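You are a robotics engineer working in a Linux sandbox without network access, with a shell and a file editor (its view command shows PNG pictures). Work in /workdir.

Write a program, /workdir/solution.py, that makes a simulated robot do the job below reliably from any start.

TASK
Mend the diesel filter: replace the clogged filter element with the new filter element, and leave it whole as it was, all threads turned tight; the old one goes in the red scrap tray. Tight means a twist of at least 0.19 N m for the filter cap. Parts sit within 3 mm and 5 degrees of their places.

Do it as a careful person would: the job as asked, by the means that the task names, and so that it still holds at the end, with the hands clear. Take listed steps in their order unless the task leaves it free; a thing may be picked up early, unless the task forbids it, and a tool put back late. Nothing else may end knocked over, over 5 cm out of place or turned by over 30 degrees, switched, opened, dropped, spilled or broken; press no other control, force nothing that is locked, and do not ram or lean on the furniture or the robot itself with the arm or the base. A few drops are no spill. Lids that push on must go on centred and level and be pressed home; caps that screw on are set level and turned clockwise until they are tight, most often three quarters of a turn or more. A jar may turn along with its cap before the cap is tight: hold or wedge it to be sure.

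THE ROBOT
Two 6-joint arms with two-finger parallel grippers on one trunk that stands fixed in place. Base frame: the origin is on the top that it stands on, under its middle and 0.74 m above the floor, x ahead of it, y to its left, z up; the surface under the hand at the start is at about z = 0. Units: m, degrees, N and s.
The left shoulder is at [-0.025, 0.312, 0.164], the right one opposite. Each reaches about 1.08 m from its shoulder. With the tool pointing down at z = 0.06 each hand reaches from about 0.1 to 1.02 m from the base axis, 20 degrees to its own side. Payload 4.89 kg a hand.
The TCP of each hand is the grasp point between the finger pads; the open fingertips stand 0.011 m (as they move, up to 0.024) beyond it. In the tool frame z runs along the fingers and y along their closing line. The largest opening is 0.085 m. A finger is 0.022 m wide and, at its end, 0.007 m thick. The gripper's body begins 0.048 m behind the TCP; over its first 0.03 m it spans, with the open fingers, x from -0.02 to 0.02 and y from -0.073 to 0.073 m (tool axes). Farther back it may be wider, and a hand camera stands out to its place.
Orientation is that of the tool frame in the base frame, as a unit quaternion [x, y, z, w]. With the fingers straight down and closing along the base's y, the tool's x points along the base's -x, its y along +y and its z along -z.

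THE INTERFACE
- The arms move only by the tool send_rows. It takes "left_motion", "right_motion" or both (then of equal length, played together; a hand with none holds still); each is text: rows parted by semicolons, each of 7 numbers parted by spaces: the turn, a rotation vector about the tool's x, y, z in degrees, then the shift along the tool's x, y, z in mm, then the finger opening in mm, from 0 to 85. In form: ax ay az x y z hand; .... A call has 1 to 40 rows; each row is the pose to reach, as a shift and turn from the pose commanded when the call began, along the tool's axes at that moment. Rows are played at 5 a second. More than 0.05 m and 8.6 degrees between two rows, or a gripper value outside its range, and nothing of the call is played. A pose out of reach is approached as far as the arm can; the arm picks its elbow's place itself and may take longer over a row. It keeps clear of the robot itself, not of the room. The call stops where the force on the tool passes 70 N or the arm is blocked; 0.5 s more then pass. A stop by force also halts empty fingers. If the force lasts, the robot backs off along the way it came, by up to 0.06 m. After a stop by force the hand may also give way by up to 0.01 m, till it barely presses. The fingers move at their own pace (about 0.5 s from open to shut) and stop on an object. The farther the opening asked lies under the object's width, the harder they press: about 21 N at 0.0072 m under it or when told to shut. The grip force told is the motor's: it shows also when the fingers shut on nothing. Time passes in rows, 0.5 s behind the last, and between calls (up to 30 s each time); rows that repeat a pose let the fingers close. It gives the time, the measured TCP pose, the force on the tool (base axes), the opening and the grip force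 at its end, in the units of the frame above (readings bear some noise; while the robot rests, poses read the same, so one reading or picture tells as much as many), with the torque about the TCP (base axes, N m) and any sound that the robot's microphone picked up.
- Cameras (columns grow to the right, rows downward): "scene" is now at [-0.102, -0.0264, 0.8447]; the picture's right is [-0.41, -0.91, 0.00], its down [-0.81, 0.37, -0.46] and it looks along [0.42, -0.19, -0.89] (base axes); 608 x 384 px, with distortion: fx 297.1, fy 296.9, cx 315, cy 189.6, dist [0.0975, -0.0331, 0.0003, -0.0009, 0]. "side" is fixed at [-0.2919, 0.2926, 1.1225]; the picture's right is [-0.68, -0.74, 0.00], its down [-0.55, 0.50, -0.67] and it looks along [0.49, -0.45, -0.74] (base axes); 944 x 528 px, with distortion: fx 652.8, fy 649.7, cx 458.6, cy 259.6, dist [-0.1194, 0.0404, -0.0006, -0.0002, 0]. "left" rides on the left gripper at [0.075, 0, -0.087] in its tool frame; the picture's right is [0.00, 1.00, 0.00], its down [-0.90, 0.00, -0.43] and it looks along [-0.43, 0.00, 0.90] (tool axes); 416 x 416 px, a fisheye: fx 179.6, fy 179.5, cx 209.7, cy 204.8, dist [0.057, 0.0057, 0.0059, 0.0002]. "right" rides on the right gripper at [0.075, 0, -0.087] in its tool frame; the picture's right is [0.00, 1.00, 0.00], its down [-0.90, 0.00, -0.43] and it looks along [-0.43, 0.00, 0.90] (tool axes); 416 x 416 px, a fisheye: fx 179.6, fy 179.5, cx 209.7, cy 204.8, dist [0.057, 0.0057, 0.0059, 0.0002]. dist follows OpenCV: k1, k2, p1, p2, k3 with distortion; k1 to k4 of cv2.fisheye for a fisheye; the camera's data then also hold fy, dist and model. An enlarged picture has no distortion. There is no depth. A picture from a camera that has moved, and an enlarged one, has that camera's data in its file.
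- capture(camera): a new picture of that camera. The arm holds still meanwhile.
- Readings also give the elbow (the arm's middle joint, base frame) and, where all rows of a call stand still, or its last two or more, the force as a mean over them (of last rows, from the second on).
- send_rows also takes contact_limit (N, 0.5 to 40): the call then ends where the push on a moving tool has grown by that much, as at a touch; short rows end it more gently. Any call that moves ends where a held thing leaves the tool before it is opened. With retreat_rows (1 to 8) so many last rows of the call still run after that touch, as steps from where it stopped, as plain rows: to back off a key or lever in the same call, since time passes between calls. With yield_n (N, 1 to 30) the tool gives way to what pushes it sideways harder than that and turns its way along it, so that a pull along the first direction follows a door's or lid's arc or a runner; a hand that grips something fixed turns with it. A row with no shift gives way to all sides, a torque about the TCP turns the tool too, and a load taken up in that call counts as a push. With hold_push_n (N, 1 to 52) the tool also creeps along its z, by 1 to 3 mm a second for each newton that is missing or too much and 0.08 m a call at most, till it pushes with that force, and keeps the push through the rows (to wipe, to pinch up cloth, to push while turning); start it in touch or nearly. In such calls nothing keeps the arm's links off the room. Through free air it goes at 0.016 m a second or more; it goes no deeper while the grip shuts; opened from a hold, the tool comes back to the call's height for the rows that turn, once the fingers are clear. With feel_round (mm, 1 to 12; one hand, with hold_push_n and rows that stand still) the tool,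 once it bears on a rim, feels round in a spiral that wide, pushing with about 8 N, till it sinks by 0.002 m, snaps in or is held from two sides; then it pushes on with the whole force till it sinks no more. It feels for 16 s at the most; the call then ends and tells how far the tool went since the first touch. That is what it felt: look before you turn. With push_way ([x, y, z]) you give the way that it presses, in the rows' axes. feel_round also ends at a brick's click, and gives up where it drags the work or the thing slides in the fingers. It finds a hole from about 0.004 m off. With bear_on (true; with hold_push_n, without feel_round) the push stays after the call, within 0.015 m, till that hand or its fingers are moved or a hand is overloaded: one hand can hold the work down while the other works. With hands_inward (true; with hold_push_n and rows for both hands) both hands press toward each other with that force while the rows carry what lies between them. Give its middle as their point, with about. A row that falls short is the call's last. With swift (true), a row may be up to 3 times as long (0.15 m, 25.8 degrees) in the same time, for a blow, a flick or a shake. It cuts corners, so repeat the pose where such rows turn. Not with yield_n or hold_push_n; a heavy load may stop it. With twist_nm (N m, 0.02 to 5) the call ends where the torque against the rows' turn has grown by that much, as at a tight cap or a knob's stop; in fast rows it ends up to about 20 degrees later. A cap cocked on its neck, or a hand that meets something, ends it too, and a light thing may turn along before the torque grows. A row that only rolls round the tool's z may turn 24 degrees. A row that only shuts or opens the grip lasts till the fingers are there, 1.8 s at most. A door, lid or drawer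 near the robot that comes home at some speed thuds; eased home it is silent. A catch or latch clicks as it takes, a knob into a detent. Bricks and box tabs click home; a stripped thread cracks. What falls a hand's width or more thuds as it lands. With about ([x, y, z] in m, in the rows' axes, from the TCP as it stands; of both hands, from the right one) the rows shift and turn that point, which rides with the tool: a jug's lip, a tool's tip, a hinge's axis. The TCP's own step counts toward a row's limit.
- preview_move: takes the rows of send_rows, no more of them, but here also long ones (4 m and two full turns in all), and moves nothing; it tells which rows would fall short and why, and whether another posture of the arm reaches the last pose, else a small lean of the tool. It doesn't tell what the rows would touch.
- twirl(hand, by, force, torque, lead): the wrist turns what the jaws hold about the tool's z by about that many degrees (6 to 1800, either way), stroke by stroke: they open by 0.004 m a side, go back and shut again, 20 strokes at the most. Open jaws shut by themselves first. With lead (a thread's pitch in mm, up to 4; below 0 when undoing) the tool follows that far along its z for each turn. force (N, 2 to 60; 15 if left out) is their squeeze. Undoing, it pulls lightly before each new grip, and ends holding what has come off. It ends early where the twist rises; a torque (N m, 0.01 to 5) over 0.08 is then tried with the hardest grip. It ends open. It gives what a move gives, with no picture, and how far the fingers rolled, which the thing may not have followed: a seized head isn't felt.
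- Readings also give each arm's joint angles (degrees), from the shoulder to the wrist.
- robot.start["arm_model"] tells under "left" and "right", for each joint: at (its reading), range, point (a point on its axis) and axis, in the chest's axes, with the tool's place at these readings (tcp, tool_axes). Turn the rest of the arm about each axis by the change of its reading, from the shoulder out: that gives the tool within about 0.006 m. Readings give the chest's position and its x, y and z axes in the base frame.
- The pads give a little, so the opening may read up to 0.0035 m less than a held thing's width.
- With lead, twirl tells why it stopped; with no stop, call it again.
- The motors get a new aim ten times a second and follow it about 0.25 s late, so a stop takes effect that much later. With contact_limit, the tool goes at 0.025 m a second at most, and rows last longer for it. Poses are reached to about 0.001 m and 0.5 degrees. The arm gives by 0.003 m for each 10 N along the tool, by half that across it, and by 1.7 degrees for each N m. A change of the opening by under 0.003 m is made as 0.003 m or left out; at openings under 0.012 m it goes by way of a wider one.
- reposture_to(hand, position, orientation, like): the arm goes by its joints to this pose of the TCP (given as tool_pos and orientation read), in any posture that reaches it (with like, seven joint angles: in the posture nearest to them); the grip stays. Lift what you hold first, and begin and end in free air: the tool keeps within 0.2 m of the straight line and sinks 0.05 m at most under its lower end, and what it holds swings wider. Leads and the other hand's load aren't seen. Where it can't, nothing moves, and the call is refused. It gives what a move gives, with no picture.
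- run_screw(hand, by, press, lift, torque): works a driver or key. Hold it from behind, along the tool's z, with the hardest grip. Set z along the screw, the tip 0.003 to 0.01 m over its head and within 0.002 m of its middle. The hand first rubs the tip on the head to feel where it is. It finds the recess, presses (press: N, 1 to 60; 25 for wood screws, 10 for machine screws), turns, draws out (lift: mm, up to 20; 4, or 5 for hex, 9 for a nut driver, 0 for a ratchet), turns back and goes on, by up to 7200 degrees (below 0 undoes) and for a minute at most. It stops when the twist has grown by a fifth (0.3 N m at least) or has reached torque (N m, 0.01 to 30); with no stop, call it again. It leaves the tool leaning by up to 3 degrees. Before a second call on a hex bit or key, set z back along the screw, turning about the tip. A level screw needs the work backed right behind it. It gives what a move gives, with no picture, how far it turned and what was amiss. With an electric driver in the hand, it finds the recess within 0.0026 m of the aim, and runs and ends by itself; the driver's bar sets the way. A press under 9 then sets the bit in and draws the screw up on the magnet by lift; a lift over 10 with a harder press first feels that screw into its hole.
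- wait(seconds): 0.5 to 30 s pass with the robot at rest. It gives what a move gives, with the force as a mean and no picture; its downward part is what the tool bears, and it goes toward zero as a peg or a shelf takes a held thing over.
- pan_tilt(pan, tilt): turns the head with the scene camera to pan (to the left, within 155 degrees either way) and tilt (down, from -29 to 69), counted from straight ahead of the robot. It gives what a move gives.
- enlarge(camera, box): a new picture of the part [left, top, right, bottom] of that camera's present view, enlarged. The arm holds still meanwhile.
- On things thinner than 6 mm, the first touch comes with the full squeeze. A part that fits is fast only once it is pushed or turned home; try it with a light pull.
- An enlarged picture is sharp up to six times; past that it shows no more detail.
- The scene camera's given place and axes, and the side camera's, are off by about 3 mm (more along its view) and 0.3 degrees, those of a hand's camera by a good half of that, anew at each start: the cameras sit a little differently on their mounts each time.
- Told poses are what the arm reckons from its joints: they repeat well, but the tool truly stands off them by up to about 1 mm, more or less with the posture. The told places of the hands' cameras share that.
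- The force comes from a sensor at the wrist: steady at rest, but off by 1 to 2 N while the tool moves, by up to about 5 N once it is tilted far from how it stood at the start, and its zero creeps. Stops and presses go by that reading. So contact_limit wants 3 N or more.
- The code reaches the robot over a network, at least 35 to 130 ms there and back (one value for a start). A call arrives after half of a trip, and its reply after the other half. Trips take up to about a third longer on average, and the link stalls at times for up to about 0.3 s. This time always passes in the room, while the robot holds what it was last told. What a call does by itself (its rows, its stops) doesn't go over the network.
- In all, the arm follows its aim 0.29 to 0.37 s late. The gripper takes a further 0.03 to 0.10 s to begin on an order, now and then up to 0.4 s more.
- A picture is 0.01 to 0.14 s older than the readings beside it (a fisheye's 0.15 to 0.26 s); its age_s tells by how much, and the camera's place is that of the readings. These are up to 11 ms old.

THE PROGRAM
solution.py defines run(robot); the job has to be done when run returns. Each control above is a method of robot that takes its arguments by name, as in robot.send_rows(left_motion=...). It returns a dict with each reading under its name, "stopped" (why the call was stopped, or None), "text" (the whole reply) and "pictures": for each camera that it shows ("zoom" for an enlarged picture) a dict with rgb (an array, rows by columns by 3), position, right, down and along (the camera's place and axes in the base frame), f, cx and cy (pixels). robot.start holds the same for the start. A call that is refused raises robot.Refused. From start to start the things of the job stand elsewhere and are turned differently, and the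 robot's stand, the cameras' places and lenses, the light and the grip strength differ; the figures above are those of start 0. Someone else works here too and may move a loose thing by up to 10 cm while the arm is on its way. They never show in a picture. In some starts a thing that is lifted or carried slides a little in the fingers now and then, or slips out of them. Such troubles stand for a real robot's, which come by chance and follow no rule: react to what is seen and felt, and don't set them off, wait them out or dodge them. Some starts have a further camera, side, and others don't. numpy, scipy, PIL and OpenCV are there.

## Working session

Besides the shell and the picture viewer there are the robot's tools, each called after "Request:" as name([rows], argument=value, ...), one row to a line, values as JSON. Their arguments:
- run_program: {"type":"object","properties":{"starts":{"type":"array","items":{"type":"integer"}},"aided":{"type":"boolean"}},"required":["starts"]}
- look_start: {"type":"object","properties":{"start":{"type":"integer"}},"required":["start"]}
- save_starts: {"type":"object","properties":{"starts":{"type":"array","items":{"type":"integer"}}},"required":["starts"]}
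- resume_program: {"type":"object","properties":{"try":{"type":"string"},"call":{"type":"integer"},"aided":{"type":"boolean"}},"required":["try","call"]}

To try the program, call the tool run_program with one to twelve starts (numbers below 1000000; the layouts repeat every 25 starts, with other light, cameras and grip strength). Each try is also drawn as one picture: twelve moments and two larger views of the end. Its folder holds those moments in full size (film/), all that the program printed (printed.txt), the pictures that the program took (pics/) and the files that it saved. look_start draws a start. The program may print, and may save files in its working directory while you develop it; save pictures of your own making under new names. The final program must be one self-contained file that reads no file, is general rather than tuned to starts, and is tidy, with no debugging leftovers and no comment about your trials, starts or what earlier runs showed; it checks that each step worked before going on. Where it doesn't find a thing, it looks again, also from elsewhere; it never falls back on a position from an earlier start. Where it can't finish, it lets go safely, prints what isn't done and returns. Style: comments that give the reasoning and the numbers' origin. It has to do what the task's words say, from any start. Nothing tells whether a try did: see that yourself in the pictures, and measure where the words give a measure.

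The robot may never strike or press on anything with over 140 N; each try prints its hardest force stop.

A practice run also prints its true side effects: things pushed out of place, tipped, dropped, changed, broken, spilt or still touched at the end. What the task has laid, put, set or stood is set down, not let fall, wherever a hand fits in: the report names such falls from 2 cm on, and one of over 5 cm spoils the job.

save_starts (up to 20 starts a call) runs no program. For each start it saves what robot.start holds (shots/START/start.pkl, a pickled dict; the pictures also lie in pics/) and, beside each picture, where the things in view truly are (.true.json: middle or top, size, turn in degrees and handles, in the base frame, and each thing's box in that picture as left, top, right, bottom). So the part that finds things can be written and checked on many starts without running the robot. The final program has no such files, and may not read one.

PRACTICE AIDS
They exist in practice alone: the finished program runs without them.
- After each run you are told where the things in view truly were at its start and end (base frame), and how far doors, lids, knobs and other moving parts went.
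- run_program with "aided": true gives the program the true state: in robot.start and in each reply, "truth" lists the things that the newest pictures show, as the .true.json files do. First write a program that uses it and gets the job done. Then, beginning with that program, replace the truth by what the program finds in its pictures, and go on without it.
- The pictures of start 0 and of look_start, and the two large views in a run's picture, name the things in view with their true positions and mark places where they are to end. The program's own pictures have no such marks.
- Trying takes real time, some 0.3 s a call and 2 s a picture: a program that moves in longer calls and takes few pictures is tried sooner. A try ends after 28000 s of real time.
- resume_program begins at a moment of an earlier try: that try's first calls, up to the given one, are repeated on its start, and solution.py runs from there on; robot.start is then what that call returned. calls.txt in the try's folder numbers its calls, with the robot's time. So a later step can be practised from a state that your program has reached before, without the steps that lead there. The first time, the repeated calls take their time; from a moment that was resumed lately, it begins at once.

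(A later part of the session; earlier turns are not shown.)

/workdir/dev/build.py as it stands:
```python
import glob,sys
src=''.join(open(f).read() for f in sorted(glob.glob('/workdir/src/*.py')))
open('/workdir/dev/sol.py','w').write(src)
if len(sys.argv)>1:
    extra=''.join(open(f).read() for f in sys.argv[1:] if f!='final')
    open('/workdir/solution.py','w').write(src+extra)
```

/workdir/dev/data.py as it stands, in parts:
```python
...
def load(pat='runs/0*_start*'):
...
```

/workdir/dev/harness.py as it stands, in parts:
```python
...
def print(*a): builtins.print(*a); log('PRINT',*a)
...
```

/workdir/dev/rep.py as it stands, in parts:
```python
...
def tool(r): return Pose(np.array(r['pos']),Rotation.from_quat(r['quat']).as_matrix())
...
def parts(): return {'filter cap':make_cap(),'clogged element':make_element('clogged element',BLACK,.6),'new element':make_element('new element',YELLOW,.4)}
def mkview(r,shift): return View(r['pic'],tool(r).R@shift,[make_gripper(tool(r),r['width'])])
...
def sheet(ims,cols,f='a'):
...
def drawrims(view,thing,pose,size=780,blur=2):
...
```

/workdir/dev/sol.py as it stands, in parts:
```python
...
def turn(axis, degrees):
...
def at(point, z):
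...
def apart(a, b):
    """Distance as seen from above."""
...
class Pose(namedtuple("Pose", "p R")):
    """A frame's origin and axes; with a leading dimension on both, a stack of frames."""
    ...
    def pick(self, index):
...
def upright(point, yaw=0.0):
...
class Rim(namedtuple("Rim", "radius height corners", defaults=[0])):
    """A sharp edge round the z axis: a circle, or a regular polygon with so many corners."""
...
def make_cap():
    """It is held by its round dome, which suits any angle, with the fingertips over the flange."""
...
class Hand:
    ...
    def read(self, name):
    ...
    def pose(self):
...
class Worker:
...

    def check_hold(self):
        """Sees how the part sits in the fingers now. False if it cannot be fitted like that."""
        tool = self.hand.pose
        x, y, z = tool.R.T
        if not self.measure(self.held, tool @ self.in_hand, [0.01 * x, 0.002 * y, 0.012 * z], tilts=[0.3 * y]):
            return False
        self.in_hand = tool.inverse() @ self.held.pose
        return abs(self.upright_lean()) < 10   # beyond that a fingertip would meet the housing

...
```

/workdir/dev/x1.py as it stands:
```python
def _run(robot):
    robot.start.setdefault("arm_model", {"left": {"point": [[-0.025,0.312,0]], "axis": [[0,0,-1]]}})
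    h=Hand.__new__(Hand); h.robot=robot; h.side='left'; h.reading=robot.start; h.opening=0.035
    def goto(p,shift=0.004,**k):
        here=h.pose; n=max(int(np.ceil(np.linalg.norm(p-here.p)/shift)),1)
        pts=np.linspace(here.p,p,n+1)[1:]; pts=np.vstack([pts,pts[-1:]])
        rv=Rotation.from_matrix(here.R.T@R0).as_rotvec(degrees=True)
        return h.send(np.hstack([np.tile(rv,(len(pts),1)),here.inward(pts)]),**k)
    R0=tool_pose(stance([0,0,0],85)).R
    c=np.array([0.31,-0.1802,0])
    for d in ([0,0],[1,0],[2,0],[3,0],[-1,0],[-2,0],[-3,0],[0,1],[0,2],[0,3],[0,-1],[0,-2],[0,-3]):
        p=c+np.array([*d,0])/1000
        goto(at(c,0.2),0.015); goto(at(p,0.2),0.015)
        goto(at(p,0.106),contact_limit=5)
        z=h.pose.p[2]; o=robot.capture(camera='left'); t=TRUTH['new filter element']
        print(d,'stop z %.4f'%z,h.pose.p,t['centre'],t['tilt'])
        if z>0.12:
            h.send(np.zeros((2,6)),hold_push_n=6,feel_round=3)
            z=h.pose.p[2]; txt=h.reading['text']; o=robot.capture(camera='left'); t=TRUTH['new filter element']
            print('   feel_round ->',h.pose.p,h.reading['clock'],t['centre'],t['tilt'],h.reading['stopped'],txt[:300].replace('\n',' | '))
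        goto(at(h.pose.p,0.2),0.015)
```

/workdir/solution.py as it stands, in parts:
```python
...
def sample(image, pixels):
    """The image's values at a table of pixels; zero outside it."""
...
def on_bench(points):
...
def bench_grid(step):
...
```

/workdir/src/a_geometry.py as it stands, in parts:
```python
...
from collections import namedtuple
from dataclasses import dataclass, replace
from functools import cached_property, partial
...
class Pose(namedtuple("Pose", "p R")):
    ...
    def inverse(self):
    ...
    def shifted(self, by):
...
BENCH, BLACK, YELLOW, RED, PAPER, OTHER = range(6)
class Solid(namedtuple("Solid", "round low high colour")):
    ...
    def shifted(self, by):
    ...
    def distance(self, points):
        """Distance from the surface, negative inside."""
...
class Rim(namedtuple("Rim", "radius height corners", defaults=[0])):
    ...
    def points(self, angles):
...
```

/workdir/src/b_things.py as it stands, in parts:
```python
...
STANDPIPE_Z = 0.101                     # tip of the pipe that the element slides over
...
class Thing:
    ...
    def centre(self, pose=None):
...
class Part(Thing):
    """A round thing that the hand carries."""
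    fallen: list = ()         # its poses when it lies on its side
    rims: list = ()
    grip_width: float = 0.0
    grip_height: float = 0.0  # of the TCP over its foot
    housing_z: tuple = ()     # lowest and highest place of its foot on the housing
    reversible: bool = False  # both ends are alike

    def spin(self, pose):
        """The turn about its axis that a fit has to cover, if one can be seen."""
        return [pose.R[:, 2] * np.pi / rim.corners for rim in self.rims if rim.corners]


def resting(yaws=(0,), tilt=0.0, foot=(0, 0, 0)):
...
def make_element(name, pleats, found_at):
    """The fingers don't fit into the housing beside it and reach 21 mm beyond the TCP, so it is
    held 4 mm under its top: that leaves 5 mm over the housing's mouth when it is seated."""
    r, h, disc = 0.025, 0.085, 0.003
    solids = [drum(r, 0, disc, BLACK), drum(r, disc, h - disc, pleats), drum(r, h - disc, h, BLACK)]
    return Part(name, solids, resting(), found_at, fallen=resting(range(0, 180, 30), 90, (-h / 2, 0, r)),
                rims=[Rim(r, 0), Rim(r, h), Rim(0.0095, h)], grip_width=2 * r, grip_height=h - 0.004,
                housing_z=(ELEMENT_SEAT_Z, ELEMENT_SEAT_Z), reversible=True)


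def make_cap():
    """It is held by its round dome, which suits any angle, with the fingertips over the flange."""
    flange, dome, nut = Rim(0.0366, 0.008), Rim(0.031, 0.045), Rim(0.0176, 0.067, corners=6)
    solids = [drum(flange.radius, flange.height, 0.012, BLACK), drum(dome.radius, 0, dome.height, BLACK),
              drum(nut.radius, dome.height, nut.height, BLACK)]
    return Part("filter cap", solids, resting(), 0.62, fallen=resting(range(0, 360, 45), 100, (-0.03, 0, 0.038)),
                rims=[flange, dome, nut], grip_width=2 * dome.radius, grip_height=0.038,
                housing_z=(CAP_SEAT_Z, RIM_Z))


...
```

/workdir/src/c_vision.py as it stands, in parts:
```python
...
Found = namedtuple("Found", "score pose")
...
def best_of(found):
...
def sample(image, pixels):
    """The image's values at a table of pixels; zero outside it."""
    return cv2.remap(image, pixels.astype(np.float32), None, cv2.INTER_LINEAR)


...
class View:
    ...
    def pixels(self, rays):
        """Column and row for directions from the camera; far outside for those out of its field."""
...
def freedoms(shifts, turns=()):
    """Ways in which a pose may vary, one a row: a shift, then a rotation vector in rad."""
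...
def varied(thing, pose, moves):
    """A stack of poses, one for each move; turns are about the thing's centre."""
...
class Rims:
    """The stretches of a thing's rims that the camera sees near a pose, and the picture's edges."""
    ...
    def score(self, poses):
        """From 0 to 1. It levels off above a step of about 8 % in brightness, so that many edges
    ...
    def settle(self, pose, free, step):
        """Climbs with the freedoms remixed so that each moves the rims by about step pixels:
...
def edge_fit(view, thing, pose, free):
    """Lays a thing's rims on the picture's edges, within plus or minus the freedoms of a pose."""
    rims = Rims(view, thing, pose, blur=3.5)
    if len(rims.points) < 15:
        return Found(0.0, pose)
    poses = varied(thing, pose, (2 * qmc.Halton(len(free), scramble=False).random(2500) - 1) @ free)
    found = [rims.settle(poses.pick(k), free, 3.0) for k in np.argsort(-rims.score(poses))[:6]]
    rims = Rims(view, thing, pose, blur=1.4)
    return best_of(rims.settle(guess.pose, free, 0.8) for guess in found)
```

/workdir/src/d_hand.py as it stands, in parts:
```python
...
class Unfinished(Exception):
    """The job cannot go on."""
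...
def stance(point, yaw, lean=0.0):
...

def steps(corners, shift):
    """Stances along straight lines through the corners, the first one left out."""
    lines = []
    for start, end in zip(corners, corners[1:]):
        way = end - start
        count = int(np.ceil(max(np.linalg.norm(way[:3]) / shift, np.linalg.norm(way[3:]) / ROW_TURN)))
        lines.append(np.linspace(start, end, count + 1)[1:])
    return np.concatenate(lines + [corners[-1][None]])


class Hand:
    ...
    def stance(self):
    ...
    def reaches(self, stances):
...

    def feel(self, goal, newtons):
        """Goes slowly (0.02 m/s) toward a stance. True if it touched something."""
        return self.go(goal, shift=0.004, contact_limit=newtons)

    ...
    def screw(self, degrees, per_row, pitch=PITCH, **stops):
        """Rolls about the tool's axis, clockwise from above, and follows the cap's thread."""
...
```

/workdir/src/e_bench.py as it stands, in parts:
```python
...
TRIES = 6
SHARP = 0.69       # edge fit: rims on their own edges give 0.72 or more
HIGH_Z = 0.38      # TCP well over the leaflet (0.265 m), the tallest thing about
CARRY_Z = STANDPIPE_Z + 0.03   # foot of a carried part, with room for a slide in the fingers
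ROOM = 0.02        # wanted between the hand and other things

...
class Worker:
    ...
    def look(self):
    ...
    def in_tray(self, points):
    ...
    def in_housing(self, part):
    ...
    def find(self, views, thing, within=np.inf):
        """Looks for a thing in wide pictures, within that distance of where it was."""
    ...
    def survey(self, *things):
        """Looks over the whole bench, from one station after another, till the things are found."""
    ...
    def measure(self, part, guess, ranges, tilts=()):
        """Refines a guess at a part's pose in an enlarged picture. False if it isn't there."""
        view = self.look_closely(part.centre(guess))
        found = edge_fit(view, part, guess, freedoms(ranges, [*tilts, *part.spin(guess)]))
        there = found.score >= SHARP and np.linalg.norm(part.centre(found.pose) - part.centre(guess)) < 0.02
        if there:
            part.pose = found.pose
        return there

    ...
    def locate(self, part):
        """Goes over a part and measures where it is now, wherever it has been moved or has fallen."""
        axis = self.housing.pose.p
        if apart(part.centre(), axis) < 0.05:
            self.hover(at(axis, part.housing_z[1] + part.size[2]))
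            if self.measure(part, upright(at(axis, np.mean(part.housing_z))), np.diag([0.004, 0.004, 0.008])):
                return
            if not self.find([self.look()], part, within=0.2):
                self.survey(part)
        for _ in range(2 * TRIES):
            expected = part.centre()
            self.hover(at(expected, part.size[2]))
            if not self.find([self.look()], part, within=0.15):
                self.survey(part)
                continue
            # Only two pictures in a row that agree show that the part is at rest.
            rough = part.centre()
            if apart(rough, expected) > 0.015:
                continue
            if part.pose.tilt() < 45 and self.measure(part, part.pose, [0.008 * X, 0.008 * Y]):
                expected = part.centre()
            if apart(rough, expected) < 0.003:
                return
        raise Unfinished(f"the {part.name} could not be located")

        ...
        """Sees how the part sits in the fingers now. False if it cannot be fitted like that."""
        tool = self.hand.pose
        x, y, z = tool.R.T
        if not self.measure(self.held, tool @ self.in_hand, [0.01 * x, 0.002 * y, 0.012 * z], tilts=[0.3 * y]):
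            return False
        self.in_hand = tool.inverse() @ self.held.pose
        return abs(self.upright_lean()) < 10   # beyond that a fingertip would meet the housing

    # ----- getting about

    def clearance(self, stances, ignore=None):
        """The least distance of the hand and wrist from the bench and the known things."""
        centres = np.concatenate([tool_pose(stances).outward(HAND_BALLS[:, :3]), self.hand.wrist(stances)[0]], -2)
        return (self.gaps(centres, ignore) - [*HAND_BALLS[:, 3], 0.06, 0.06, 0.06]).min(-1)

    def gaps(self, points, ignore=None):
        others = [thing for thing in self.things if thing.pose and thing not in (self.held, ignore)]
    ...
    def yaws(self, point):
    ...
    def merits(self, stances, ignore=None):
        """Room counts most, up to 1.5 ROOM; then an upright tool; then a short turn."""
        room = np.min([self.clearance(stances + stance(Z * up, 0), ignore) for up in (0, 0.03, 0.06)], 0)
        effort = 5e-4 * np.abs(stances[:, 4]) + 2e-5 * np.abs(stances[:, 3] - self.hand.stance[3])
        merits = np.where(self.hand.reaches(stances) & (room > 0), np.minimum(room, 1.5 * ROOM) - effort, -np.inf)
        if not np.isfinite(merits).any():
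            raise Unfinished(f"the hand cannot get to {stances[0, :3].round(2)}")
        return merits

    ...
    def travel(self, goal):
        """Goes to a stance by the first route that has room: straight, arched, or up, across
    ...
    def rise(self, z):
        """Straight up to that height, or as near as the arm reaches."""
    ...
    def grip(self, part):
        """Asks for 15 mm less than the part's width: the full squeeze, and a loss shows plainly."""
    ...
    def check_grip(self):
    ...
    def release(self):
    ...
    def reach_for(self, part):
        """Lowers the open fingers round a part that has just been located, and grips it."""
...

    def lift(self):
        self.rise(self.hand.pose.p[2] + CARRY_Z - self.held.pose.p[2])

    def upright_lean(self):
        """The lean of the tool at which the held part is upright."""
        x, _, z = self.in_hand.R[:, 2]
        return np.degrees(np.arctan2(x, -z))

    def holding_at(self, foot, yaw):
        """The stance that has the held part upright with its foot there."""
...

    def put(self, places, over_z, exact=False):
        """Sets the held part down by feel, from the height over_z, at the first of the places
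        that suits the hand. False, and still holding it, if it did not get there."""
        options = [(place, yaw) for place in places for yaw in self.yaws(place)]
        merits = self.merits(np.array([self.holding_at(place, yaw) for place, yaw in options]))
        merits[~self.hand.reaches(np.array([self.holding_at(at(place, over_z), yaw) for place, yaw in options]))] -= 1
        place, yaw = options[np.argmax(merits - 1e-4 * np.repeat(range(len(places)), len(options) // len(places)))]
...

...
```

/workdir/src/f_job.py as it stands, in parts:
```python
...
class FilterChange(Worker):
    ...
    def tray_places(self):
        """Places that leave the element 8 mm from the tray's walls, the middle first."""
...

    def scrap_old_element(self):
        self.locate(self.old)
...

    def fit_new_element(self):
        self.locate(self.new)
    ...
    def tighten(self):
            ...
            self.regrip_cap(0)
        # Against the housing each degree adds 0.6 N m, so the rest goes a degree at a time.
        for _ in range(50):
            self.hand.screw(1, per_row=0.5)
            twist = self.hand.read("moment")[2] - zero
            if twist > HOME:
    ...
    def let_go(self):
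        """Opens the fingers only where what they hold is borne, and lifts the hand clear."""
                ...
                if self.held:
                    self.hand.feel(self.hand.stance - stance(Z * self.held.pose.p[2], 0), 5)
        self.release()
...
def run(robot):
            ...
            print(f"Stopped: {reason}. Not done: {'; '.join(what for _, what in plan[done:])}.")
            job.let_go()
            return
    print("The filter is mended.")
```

Request:
resume_program(try="014_start14", call=78, aided=true)

```text
start 14: the program ran to its end; ended at 415 s after 83 calls; force stops 0; side effects: df new is still touched; picture: runs/015_start14/film.png
truly, at the start (base frame, m): new filter element middle [0.298, -0.009, 0.043], turned 109.0 degrees; filter cap middle [0.31, -0.18, 0.111], turned -90.0 degrees; red scrap tray top [0.168, -0.27, 0.004], turned -65.0 degrees; sealed diesel additive bottle middle [0.7, -0.68, 0.11], turned -70.0 degrees; leaflet middle [0.526, -0.269, 0.133], turned -99.0 degrees; silicone can middle [0.88, -0.55, 0.108], turned 69.0 degrees
truly, at the end (base frame, m): new filter element middle [0.31, -0.18, 0.162], turned 110.0 degrees; filter cap middle [0.45, 0.091, 0.034], turned 31.0 degrees; clogged filter element middle [0.191, -0.262, 0.047], turned -103.0 degrees; red scrap tray top [0.168, -0.27, 0.004], turned -65.0 degrees; leaflet middle [0.526, -0.269, 0.133], turned -99.0 degrees; scrap tray middle [0.168, -0.27, 0.013], turned -65.0 degrees
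in, or is held from two sides; the commanded pose is now the measured one clock: 310.8 | left_tool_pos: [0.3099, -0.1811, 0.1111] | left_orientation: [-0.672, 0.741, 0.006, 0.004] | left_force: [0.4, 0.5, 0.9] | left_mean force: [-0.39, -0.25, 4.5] | left_moment: [0.03, 0.13, -0.01] | left_gripper_width: 0.0501 | left_grasp_force: 43.1 | left_joint angles: [55.7, 27.4, 0.0, 91.0, 117.7, 
[0, 3] stop z 0.1352 [ 0.3104 -0.1784  0.1352] [0.311, -0.179, 0.097] 2
   feel_round -> [ 0.31   -0.1807  0.111 ] 343.0 [0.31, -0.18, 0.073] 0 None clock: 343.0 | left_tool_pos: [0.31, -0.1807, 0.111] | left_orientation: [-0.684, 0.73, 0.007, 0.006] | left_force: [0.4, -0.6, 4.9] | left_mean force: [0.02, -1.94, 4.17] | left_moment: [0.06, -0.05, -0.02] | left_gripper_width: 0.0501 | left_grasp_force: 42.9 | left_joint angles: [55.8, 27.5, 0.0, 90.9, 117.5, 90
[0, -1] stop z 0.1736 [ 0.3104 -0.1813  0.1736] [0.311, -0.181, 0.135] 0
   feel_round -> [ 0.3103 -0.1792  0.1107] 366.6 [0.311, -0.18, 0.073] 0 stopped in row 2 (left hand): it sank and bears again, or is held from two sides; the commanded pose is now the measured one clock: 366.6 | left_tool_pos: [0.3103, -0.1792, 0.1107] | left_orientation: [-0.67, 0.742, -0.004, -0.005] | left_force: [0.7, -0.2, 0.7] | left_mean force: [0.02, 1.76, 2.96] | left_moment: [0.02, 0.03, -0.01] | left_gripper_width: 0.0501 | left_grasp_force: 42.7 | left_joint angles: [55.3, 26.7, 0.0, 92.6, 119.8,
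[0, -2] stop z 0.1275 [ 0.3105 -0.1812  0.1275] [0.311, -0.181, 0.089] 1
   feel_round -> [ 0.3088 -0.1793  0.1109] 396.7 [0.309, -0.179, 0.073] 0 None clock: 396.7 | left_tool_pos: [0.3088, -0.1793, 0.1109] | left_orientation: [-0.673, 0.74, -0.003, -0.001] | left_force: [4.3, 1.9, 4.5] | left_mean force: [-0.17, 1.08, 4.35] | left_moment: [0.13, 0.01, -0.03] | left_gripper_width: 0.0501 | left_grasp_force: 42.4 | left_joint angles: [55.5, 26.8, 0.0, 92.4, 119.5,
[0, -3] stop z 0.1403 [ 0.3102 -0.182   0.1403] [0.31, -0.181, 0.102] 2
   feel_round -> [ 0.3102 -0.1808  0.1115] 412.6 [0.31, -0.18, 0.073] 2 stopped in row 2 (left hand): it sank and bears again, or is held from two sides; the commanded pose is now the measured one clock: 412.6 | left_tool_pos: [0.3102, -0.1808, 0.1115] | left_orientation: [-0.672, 0.74, 0.001, -0.002] | left_force: [0.8, -0.7, 1.3] | left_mean force: [0.52, 3.7, 2.19] | left_moment: [-0.02, 0.07, 0.01] | left_gripper_width: 0.0501 | left_grasp_force: 42.1 | left_joint angles: [55.4, 27.1, 0.0, 91.8, 118.7, 8
```

```bash
cd /workdir && cut -c1-150 runs/015_start14/printed.txt
```

```text
[0, 0] stop z 0.1113 [ 0.3094 -0.1801  0.1113] [0.31, -0.18, 0.073] 0
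[1, 0] stop z 0.1114 [ 0.3108 -0.1797  0.1114] [0.311, -0.18, 0.073] 0
[2, 0] stop z 0.1394 [ 0.311  -0.1799  0.1394] [0.311, -0.18, 0.101] 0
   feel_round -> [ 0.3092 -0.179   0.1113] 198.7 [0.309, -0.179, 0.073] 0 stopped in row 2 (left hand): it sank and bears again, or is held from two s
[3, 0] stop z 0.1735 [ 0.3119 -0.1805  0.1735] [0.311, -0.181, 0.135] 1
   feel_round -> [ 0.3112 -0.1806  0.1229] 218.9 [0.311, -0.181, 0.084] 1 None clock: 218.9 | left_tool_pos: [0.3112, -0.1806, 0.1229] | left_orientat
[-1, 0] stop z 0.1112 [ 0.3093 -0.1803  0.1112] [0.309, -0.18, 0.073] 0
[-2, 0] stop z 0.1242 [ 0.3087 -0.1799  0.1242] [0.309, -0.18, 0.086] 0
   feel_round -> [ 0.3107 -0.1805  0.1112] 245.9 [0.311, -0.181, 0.073] 0 stopped in row 2 (left hand): it sank and bears again, or is held from two s
[-3, 0] stop z 0.1559 [ 0.3083 -0.1794  0.1559] [0.309, -0.179, 0.117] 1
   feel_round -> [ 0.3088 -0.1794  0.1112] 275.3 [0.309, -0.179, 0.073] 0 stopped in row 2 (left hand): it sank and bears again, or is held from two s
[0, 1] stop z 0.1111 [ 0.3102 -0.1792  0.1111] [0.311, -0.179, 0.073] 0
[0, 2] stop z 0.1238 [ 0.3105 -0.179   0.1238] [0.311, -0.179, 0.085] 0
   feel_round -> [ 0.3099 -0.1811  0.1111] 310.8 [0.31, -0.181, 0.073] 0 stopped in row 2 (left hand): it sank and bears again, or is held from two si
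[0, 3] stop z 0.1352 [ 0.3104 -0.1784  0.1352] [0.311, -0.179, 0.097] 2
   feel_round -> [ 0.31   -0.1807  0.111 ] 343.0 [0.31, -0.18, 0.073] 0 None clock: 343.0 | left_tool_pos: [0.31, -0.1807, 0.111] | left_orientation: 
[0, -1] stop z 0.1736 [ 0.3104 -0.1813  0.1736] [0.311, -0.181, 0.135] 0
   feel_round -> [ 0.3103 -0.1792  0.1107] 366.6 [0.311, -0.18, 0.073] 0 stopped in row 2 (left hand): it sank and bears again, or is held from two si
[0, -2] stop z 0.1275 [ 0.3105 -0.1812  0.1275] [0.311, -0.181, 0.089] 1
   feel_round -> [ 0.3088 -0.1793  0.1109] 396.7 [0.309, -0.179, 0.073] 0 None clock: 396.7 | left_tool_pos: [0.3088, -0.1793, 0.1109] | left_orientat
[0, -3] stop z 0.1403 [ 0.3102 -0.182   0.1403] [0.31, -0.181, 0.102] 2
   feel_round -> [ 0.3102 -0.1808  0.1115] 412.6 [0.31, -0.18, 0.073] 2 stopped in row 2 (left hand): it sank and bears again, or is held from two sid
```

```bash
cd /workdir && python3 - <<'EOF'
s=open('dev/x1.py').read()
i=s.index("    for d in (")
s=s[:i]+'''    for mode in ('again','yield'):
      for d in ([2,0],[3,0],[4,0],[-3,0],[-4,0],[0,3],[0,4],[0,-3],[0,-4]):
        p=c+np.array([*d,0])/1000
        goto(at(c,0.2),0.015); goto(at(p,0.2),0.015)
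        zs=[]
        for k in range(5):
            goto(at(p,0.106),contact_limit=5,**({'yield_n':2} if mode=='yield' else {})); p=h.pose.p; zs.append(p[2])
            if p[2]<0.113: break
        F=h.read('force'); o=robot.capture(camera='left'); t=TRUTH['new filter element']
        print(mode,d,np.array(zs),h.pose.p,F,t['centre'],t['tilt'])
        goto(at(h.pose.p,0.2),0.015)
'''
open('dev/x1.py','w').write(s)
EOF
python3 dev/build.py dev/harness.py dev/x1.py
```

```text
(no output)
```

Request:
resume_program(try="014_start14", call=78, aided=true)

```text
start 14: the program ran to its end; ended at 378 s after 136 calls; force stops 0; side effects: df new is still touched; picture: runs/016_start14/film.png
truly, at the start (base frame, m): new filter element middle [0.298, -0.009, 0.043], turned 109.0 degrees; filter cap middle [0.31, -0.18, 0.111], turned -90.0 degrees; red scrap tray top [0.168, -0.27, 0.004], turned -65.0 degrees; sealed diesel additive bottle middle [0.7, -0.68, 0.11], turned -70.0 degrees; leaflet middle [0.526, -0.269, 0.133], turned -99.0 degrees; silicone can middle [0.88, -0.55, 0.108], turned 69.0 degrees
truly, at the end (base frame, m): new filter element middle [0.31, -0.18, 0.157], turned 117.0 degrees; filter cap middle [0.45, 0.091, 0.034], turned 31.0 degrees; clogged filter element middle [0.191, -0.262, 0.047], turned -103.0 degrees; red scrap tray top [0.168, -0.27, 0.004], turned -65.0 degrees; leaflet middle [0.526, -0.269, 0.133], turned -99.0 degrees; scrap tray middle [0.168, -0.27, 0.013], turned -65.0 degrees
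again [2, 0] [0.152  0.1209 0.1111] [ 0.3107 -0.1797  0.1111] [ 0.  -0.7  1.1] [0.311, -0.18, 0.073] 0
again [3, 0] [0.1748 0.1735 0.1697 0.1625 0.1595] [ 0.3107 -0.1804  0.1595] [-2.6  0.3 -1.6] [0.311, -0.18, 0.121] 0
again [4, 0] [0.176  0.1757 0.1759 0.1759 0.1761] [ 0.3118 -0.1809  0.1761] [-2.5 -0.1 -0.6] [0.312, -0.181, 0.138] 0
again [-3, 0] [0.1241 0.1149 0.1111] [ 0.3088 -0.1805  0.1111] [ 1.1 -0.2  0.7] [0.309, -0.181, 0.073] 0
again [-4, 0] [0.1751 0.1752 0.1756 0.1751 0.1746] [ 0.3081 -0.1804  0.1746] [3.4 0.2 0.1] [0.308, -0.18, 0.136] 0
again [0, 3] [0.1422 0.1364 0.1311 0.1273 0.1241] [ 0.3098 -0.1784  0.1241] [ 0.1 -5.1 -0.8] [0.31, -0.179, 0.085] 2
again [0, 4] [0.1424 0.137  0.1317 0.1295 0.1266] [ 0.3105 -0.1785  0.1266] [ 0.1 -4.6 -1.4] [0.31, -0.179, 0.088] 2
again [0, -3] [0.1814 0.1814 0.1813 0.1813 0.1813] [ 0.3098 -0.1836  0.1813] [ 0.4 -0.5  1.2] [0.31, -0.184, 0.143] 2
again [0, -4] [0.1813 0.1813 0.1813 0.1813 0.1813] [ 0.3104 -0.1846  0.1813] [ 0.7 -0.5  1.5] [0.31, -0.185, 0.143] 2
yield [2, 0] [0.1117] [ 0.3109 -0.1795  0.1117] [-0.3 -0.4  1.7] [0.311, -0.18, 0.073] 1
yield [3, 0] [0.1762 0.1114] [ 0.3111 -0.1801  0.1114] [-0.1 -0.5  1.4] [0.311, -0.18, 0.073] 1
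yield [4, 0] [0.1768 0.1742 0.1112] [ 0.3108 -0.1797  0.1112] [-0.2 -0.7  1.7] [0.311, -0.18, 0.073] 0
yield [-3, 0] [0.1114] [ 0.3085 -0.1802  0.1114] [ 0.8 -0.1  1.6] [0.309, -0.18, 0.073] 1
yield [-4, 0] [0.1749 0.1114] [ 0.3087 -0.18    0.1114] [ 0.  -0.3  1.1] [0.309, -0.18, 0.073] 0
yield [0, 3] [0.1115] [ 0.3106 -0.1787  0.1115] [ 0.5 -0.8  1.2] [0.311, -0.18, 0.073] 1
yield [0, 4] [0.1304 0.1138 0.1116] [ 0.31   -0.1791  0.1116] [0.3 0.2 1. ] [0.31, -0.18, 0.073] 1
yield [0, -3] [0.181  0.117  0.1168 0.1167 0.1166] [ 0.3101 -0.1811  0.1166] [ 0.7 -0.3  1.2] [0.31, -0.181, 0.073] 1
yield [0, -4] [0.1373 0.1306 0.117  0.117  0.117 ] [ 0.3097 -0.1812  0.117 ] [ 0.5 -0.7  1. ] [0.31, -0.18, 0.073] 2
```

```bash
cd /workdir && cp -r src dev/src_v1 && python3 - <<'EOF'
import re
def sub(f,a,b):
    s=open('src/'+f).read(); assert s.count(a)==1,(f,a,s.count(a)); open('src/'+f,'w').write(s.replace(a,b))
sub('b_things.py','''    return Part(name, solids, resting(), found_at, fallen=resting(range(0, 180, 30), 90, (-h / 2, 0, r)),
                rims=[Rim(r, 0), Rim(r, h), Rim(0.0095, h)], grip_width=2 * r, grip_height=h - 0.004,
''','''    rims = [Rim(r, 0.001), Rim(r, h - disc), Rim(r - 0.0003, h), Rim(bore, h)]   # the discs are bevelled
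    return Part(name, solids, resting(), found_at, fallen=resting(range(0, 180, 30), 90, (-h / 2, 0, r)),
                rims=rims, grip_width=2 * r, grip_height=h - 0.004,
''')
sub('b_things.py',"r, h, disc = 0.025, 0.085, 0.003","r, h, disc, bore = 0.025, 0.085, 0.003, 0.009")
sub('c_vision.py','''    return cv2.remap(image, pixels.astype(np.float32), None, cv2.INTER_LINEAR)''',
'''    parts = np.array_split(pixels.astype(np.float32), 1 + len(pixels) // 30000)   # OpenCV's limit
    return np.concatenate([cv2.remap(image, part, None, cv2.INTER_LINEAR) for part in parts])''')
sub('c_vision.py','''    rims = Rims(view, thing, pose, blur=3.5)
    if len(rims.points) < 15:
        return Found(0.0, pose)
    poses = varied(thing, pose, (2 * qmc.Halton(len(free), scramble=False).random(2500) - 1) @ free)
    found = [rims.settle(poses.pick(k), free, 3.0) for k in np.argsort(-rims.score(poses))[:6]]
    rims = Rims(view, thing, pose, blur=1.4)
    return best_of(rims.settle(guess.pose, free, 0.8) for guess in found)
''','''    poses = varied(thing, pose, (2 * qmc.Halton(len(free), scramble=False).random(5000) - 1) @ free)
    for blur, step in ((3.5, 3.0), (1.4, 0.8)):   # pixels: first wide and rough, then fine
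        rims = Rims(view, thing, pose, blur)
        if len(rims.points) < 15:
            return Found(0.0, pose)
        found = [rims.settle(poses.pick(k), free, step) for k in np.argsort(-rims.score(poses))[:6]]
        poses, pose = Pose(*map(np.array, zip(*(one.pose for one in found)))), best_of(found).pose
    return best_of(found)
''')
EOF
cat > dev/r3.py <<'EOF'
from rep import *
A=pickle.load(open('z14.pkl','rb'))
R=[r for Z_ in A for r in Z_ if 'check_hold' in r['tag'] and r['t']]
rng=np.random.default_rng(0); E={}; t0=time.time()
for r in R:
  for slide in (0,rng.uniform(.005,.027)):
    th=parts()[r['name']]; c=np.array(r['t']['centre']); x,y,z=tool(r).R.T
    g=upright(c-th.middle+Z*(slide-.012)+x*rng.uniform(-.002,.002),rng.uniform(0,60))
    tilt=0 if slide==0 else rng.uniform(-14,14)
    T=tool(r); Rt=turn(y,tilt); g=Pose(T.p+Rt@(g.p-T.p),Rt@g.R)
    f=edge_fit(mkview(r,r['shift']),th,g,freedoms([.01*x,.001*y,.017*z],[.3*y,*th.spin(g)]))
    e=[*((th.centre(f.pose)-c)@T.R*1000),f.pose.tilt(),f.score]
    if np.abs(e[:3]).max()>2.5 or e[3]>3.5 or e[4]<.72: print(r['run'],r['n'],r['name'],'slide %.3f tilt %.0f'%(slide,tilt),np.round(e,2))
    E.setdefault(r['name'],[]).append(e)
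for k,e in sorted(E.items()): print('  ',k,len(e),'mean',np.mean(e,0).round(2),'sd',np.std(e,0).round(2),'min',np.min(e,0)[-1].round(2))
print((time.time()-t0)/len(R)/2)
EOF
cd dev && python3 r3.py
```

```text
013_start0 92 filter cap slide 0.020 tilt -5 [ 4.22 -0.98 -0.11 17.51  0.59]
014_start1 118 filter cap slide 0.000 tilt 0 [-0.42  0.36  0.5   0.16  0.71]
014_start1 118 filter cap slide 0.026 tilt 8 [-0.35  0.5   0.51  0.3   0.71]
014_start13 109 new element slide 0.014 tilt 9 [-2.02  0.76  6.34  2.24  0.82]
014_start14 41 filter cap slide 0.024 tilt -9 [0.07 0.05 0.9  1.92 0.7 ]
014_start14 115 filter cap slide 0.007 tilt 14 [-0.47 -0.57  0.46  1.84  0.7 ]
014_start27 41 filter cap slide 0.025 tilt 7 [-0.72  1.07  0.63  3.14  0.71]
014_start30 41 filter cap slide 0.018 tilt -3 [ 8.66 -1.99 -9.97 17.36  0.58]
014_start34 99 filter cap slide 0.017 tilt -6 [ 6.17  0.99 -3.4   3.7   0.65]
014_start5 41 filter cap slide 0.017 tilt 14 [ 0.49 -0.55  0.01  2.21  0.71]
014_start5 113 filter cap slide 0.024 tilt -10 [-0.97  0.19  0.06  3.55  0.83]
   clogged element 52 mean [-0.29  0.02  0.17  0.57  0.86] sd [0.67 0.59 0.53 0.34 0.03] min 0.79
   filter cap 78 mean [ 0.34 -0.   -0.05  1.43  0.79] sd [1.45 0.62 1.28 2.74 0.06] min 0.58
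   new element 66 mean [-0.19  0.19  0.22  0.51  0.84] sd [0.63 0.58 0.94 0.4  0.03] min 0.76
1.2369929515585607
```

```bash
cd /workdir/dev && cat > r4.py <<'EOF'
from rep import *
A=pickle.load(open('z14.pkl','rb')); ims=[]
for run,n in (('014_start1',118),('014_start14',41),('014_start5',None),('014_start32',92)):
    r=[r for Z_ in A for r in Z_ if r['run']==run and n in (None,r['n'])][0]
    th=parts()[r['name']]; c=np.array(r['t']['centre']); x,y,z=tool(r).R.T; g=upright(c-th.middle); v=mkview(r,r['shift'])
    f=edge_fit(v,th,g,freedoms([.003*x,.001*y,.003*z],[.05*y,*th.spin(g)])); print(f.score)
    ims.append(drawrims(v,th,f.pose,blur=2))
sheet(ims,2)
# false positives: the cap on the open housing
S=[]
for Z_ in A:
    for r in Z_:
        if 'element' in r['name'] and 'locate' in r['tag'] and apart(r['t']['centre'],r['foot'])<.01:
            th=make_cap(); g=upright(at(r['foot'],.081)); v=mkview(r,r['shift'])
            S.append(edge_fit(v,th,g,freedoms(np.diag([.004,.004,.008]),th.spin(g))).score)
print(np.sort(S).round(2))
EOF
python3 r4.py
```

```text
0.7297245911271935
0.7645576176409863
0.7503370527511385
0.8246553743734254
[0.36 0.37 0.42 0.42 0.43 0.44 0.45 0.45 0.46 0.46 0.48 0.49 0.5  0.51 0.51 0.51 0.51 0.52 0.52 0.52 0.52 0.53 0.62 0.62 0.62]
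```

View /workdir/view/a.png

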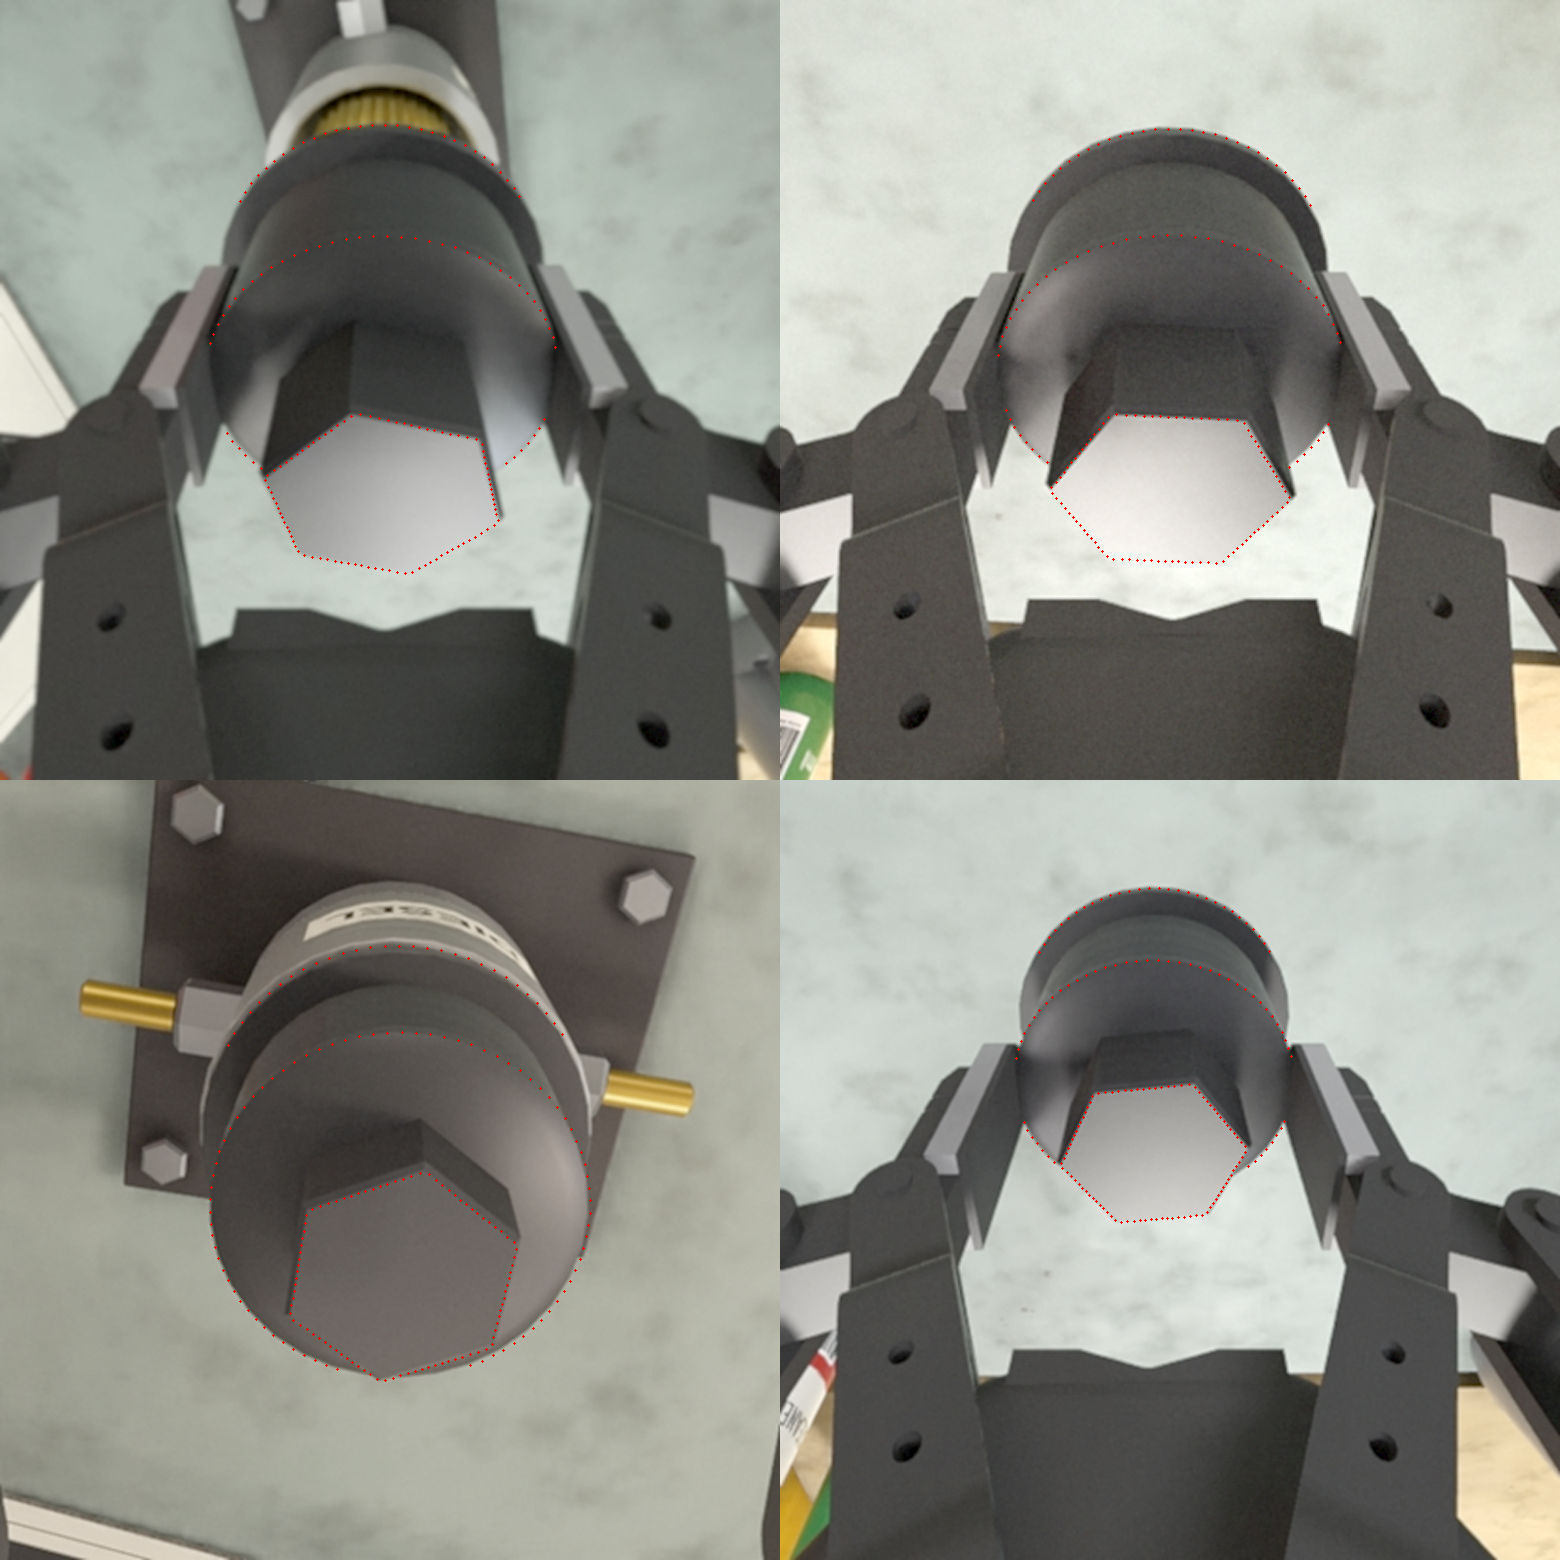

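```bash
cd /workdir && python3 - <<'EOF'
def sub(f,a,b):
    s=open('src/'+f).read(); assert s.count(a)==1,(f,a,s.count(a)); open('src/'+f,'w').write(s.replace(a,b))
def between(f,a,b,new):
    s=open('src/'+f).read(); i=s.index(a); j=s.index(b,i) if b else len(s); open('src/'+f,'w').write(s[:i]+new+s[j:])
sub('b_things.py',"    rims: list = ()\n","    rims: list = ()\n    sharp_at: float = 1.0     # edge fit that other round things stay under\n")
sub('b_things.py',"rims=rims, grip_width","rims=rims, sharp_at=0.71, grip_width")
sub('b_things.py',"rims=[flange, dome, nut], grip_width=2 * dome.radius, grip_height=0.038,","rims=[flange, dome, nut], sharp_at=0.65, grip_width=2 * dome.radius, grip_height=0.038,")
sub('e_bench.py',"SHARP = 0.69       # edge fit: rims on their own edges give 0.72 or more\n","")
sub('e_bench.py',"CARRY_Z = STANDPIPE_Z + 0.03   # foot of a carried part, with room for a slide in the fingers\n",
 "SLIDE = 0.028      # the fingers cover no more of a part, so it cannot slide farther and stay held\nCARRY_Z = 0.115 + SLIDE   # foot of a carried part: over the top of a seated element\n")
sub('e_bench.py',"found.score >= SHARP and np.linalg.norm(part.centre(found.pose) - part.centre(guess)) < 0.02",
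 "found.score >= part.sharp_at and np.linalg.norm(part.centre(found.pose) - part.centre(guess)) < 0.025")
between('e_bench.py',"            # Only two pictures in a row that agree","    # ----- getting about",'''            moved = apart(part.centre(), expected)
            if moved < 0.015 and part.pose.tilt() < 45 and self.measure(part, part.pose, [0.008 * X, 0.008 * Y]):
                return
            if moved < 0.003:   # a fallen part has stopped rolling when two pictures agree
                return
        raise Unfinished(f"the {part.name} could not be located")

    def check_hold(self):
        """Sees how the part sits in the fingers now: it can slide down between the pads and swing
        about their closing line. True if it sits well enough to be fitted to the housing."""
        part, tool = self.held, self.hand.pose
        x, y, z = tool.R.T
        guess = part.pose.shifted(-SLIDE / 3 * Z)
        if not self.measure(part, guess, [0.01 * x, 0.001 * y, 0.6 * SLIDE * z], tilts=[0.3 * y]):
            return False
        seen = tool.inverse() @ part.pose
        self.in_hand = Pose(seen.p * (1, 0, 1), seen.R)   # the fingers centre it better than the camera
        part.pose = tool @ self.in_hand
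        slide = self.in_hand.inverse().p[2] - part.grip_height
        return slide < SLIDE / 2 and abs(self.upright_lean()) < 10   # else a fingertip meets the housing

''')
sub('e_bench.py',"effort = 5e-4 * np.abs","effort = 7e-4 * np.abs")
between('e_bench.py',"    def lift(self):","    def upright_lean",'''    def lift(self):
        """Lifts the held part clear of everything. True if it sits well."""
        self.rise(self.hand.pose.p[2] + CARRY_Z - self.held.pose.p[2])
        return self.check_hold()

''')
between('e_bench.py',"    def put(self",None,'''    def carry_over(self, places, z):
        """Brings the held part's foot to the height z over the first of the places that suits the
        hand. Gives that place and the hand's yaw."""
        options = [(place, yaw, rank) for rank, place in enumerate(places) for yaw in self.yaws(place)]
        if not options:
            raise Unfinished(f"there is no free place for the {self.held.name}")
        down = np.array([self.holding_at(place, yaw) for place, yaw, _ in options])
        over = np.array([self.holding_at(at(place, z), yaw) for place, yaw, _ in options])
        best = np.argmax(self.merits(down) + self.hand.reaches(over) - [1e-4 * rank for *_, rank in options])
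        self.travel(over[best])
        return options[best][:2]

    def put(self, places, over_z, fitting=False):
        """Sets the held part down by feel, from the height over_z. False, and still holding it,
        if it did not get down."""
        part = self.held
        place, yaw = self.carry_over(places, over_z)
        if not self.check_hold() and fitting:
            return False
        self.travel(self.holding_at(at(place, over_z - 0.015), yaw))
        goal, give = self.holding_at(place, yaw), {}
        for _ in range(TRIES):
            # It aims 5 mm deeper, as the arm gives by 2 mm before the touch is felt.
            touched = self.hand.feel(lowered(goal, 0.005), 5, **give)
            self.check_grip()
            if part.pose.p[2] > place[2] + 0.004:
                self.check_hold()
            if touched and part.pose.p[2] < place[2] + 0.004:
                self.release()
                self.rise(place[2] + part.size[2] + 0.05)
                return True
            if touched and not fitting:
                break
            # An element has under 1 mm of play on the standpipe; where it rubs, the hand gives way.
            goal = lowered(self.hand.stance, max(part.pose.p[2] - place[2], 0))
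            give = {"yield_n": 2} if fitting else {}
        self.lift()
        return False

    def free_places(self):
        """Places on bare bench in easy reach, the best first: near, and with so much room that a
        thing which is moved by 0.1 m still stands clear of them."""
        spots = bench_grid(0.03)
        around = spots[:, None] + np.concatenate([Rim(r, 0).points(np.arange(0, 360, 45)) for r in (0.025, 0.06)])
        bare = np.max([sample(view.colours, view.pixels(around - view.origin))[..., BENCH]
                       for view in self.overview], 0).min(-1) > 0.5
        reach = apart(spots.T, self.hand.base)
        spots = spots[bare & on_bench(around).all(-1) & (reach > 0.38) & (reach < 0.76)]
        room = np.min([thing.distance(spots + z * Z) for thing in self.things if thing.pose and thing is not self.held
                       for z in (0.02, 0.1)], 0)
        return spots[np.argsort(0.1 * apart(spots.T, self.held.pose.p) - np.minimum(room, 0.14))[:3]]

    def set_aside(self):
        """The slow way down begins above the tallest loose part, in case one has been moved there."""
        if not self.put(self.free_places(), over_z=0.115):
            self.survey(*[thing for thing in (self.tray, self.new, self.cap)
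                          if thing is not self.held and not self.in_housing(thing)])
            if not self.put(self.free_places(), over_z=0.115):
                raise Unfinished(f"the {self.held.name} could not be set down")
''')
sub('d_hand.py','''def steps(corners''','''def lowered(stances, by):
    return stances - [0, 0, by, 0, 0]


def steps(corners''')
sub('d_hand.py','''    def feel(self, goal, newtons):''','''    def feel(self, goal, newtons, **how):''')
sub('d_hand.py','''contact_limit=newtons)''','''contact_limit=newtons, **how)''')
sub('e_bench.py',"self.clearance(stances + stance(Z * up, 0), ignore)","self.clearance(lowered(stances, -up), ignore)")
between('f_job.py',"    def scrap_old_element","    def fit_new_element",'''    def find_tray(self):
        if not self.find([self.look()], self.tray, within=0.15):
            self.survey(self.tray)

    def scrap_old_element(self):
        self.locate(self.old)
        if not self.in_housing(self.old):
            self.find_tray()
            if self.in_tray(self.old.centre()[None]):
                return True
        self.reach_for(self.old)
        self.lift()
        self.carry_over(self.tray_places(), 0.1)
        self.find_tray()
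        if not self.put(self.tray_places(), over_z=0.06):
            self.set_aside()
        return False

    def fit(self, part):
        """Takes a part from the bench to the housing; if it sits badly in the fingers or does not
        go in, it is stood on the bench for a new grip."""
        self.reach_for(part)
        place = at(self.housing.pose.p, part.housing_z[1])
        if not (self.lift() and self.put([place], over_z=CARRY_Z, fitting=True)):
            self.set_aside()

''')
sub('f_job.py','''        # Against the housing each degree adds 0.6 N m, so the rest goes a degree at a time.
        for _ in range(50):
            self.hand.screw(1, per_row=0.5)
''','''        # Against the housing each degree adds 0.6 N m, so the rest goes half a degree at a time.
        for _ in range(100):
            self.hand.screw(0.5, per_row=0.5)
''')
sub('f_job.py',"self.hand.feel(self.hand.stance - stance(Z * self.held.pose.p[2], 0), 5)","self.hand.feel(lowered(self.hand.stance, self.held.pose.p[2] + 0.005), 5)")
sub('f_job.py','''            job.let_go()
            return
''','''            with suppress(robot.Refused):
                job.let_go()
            return
''')
sub('a_geometry.py',"from dataclasses","from contextlib import suppress\nfrom dataclasses")
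EOF
python3 dev/build.py dev/harness.py && python3 -m py_compile solution.py
```

```text
(no output)
```

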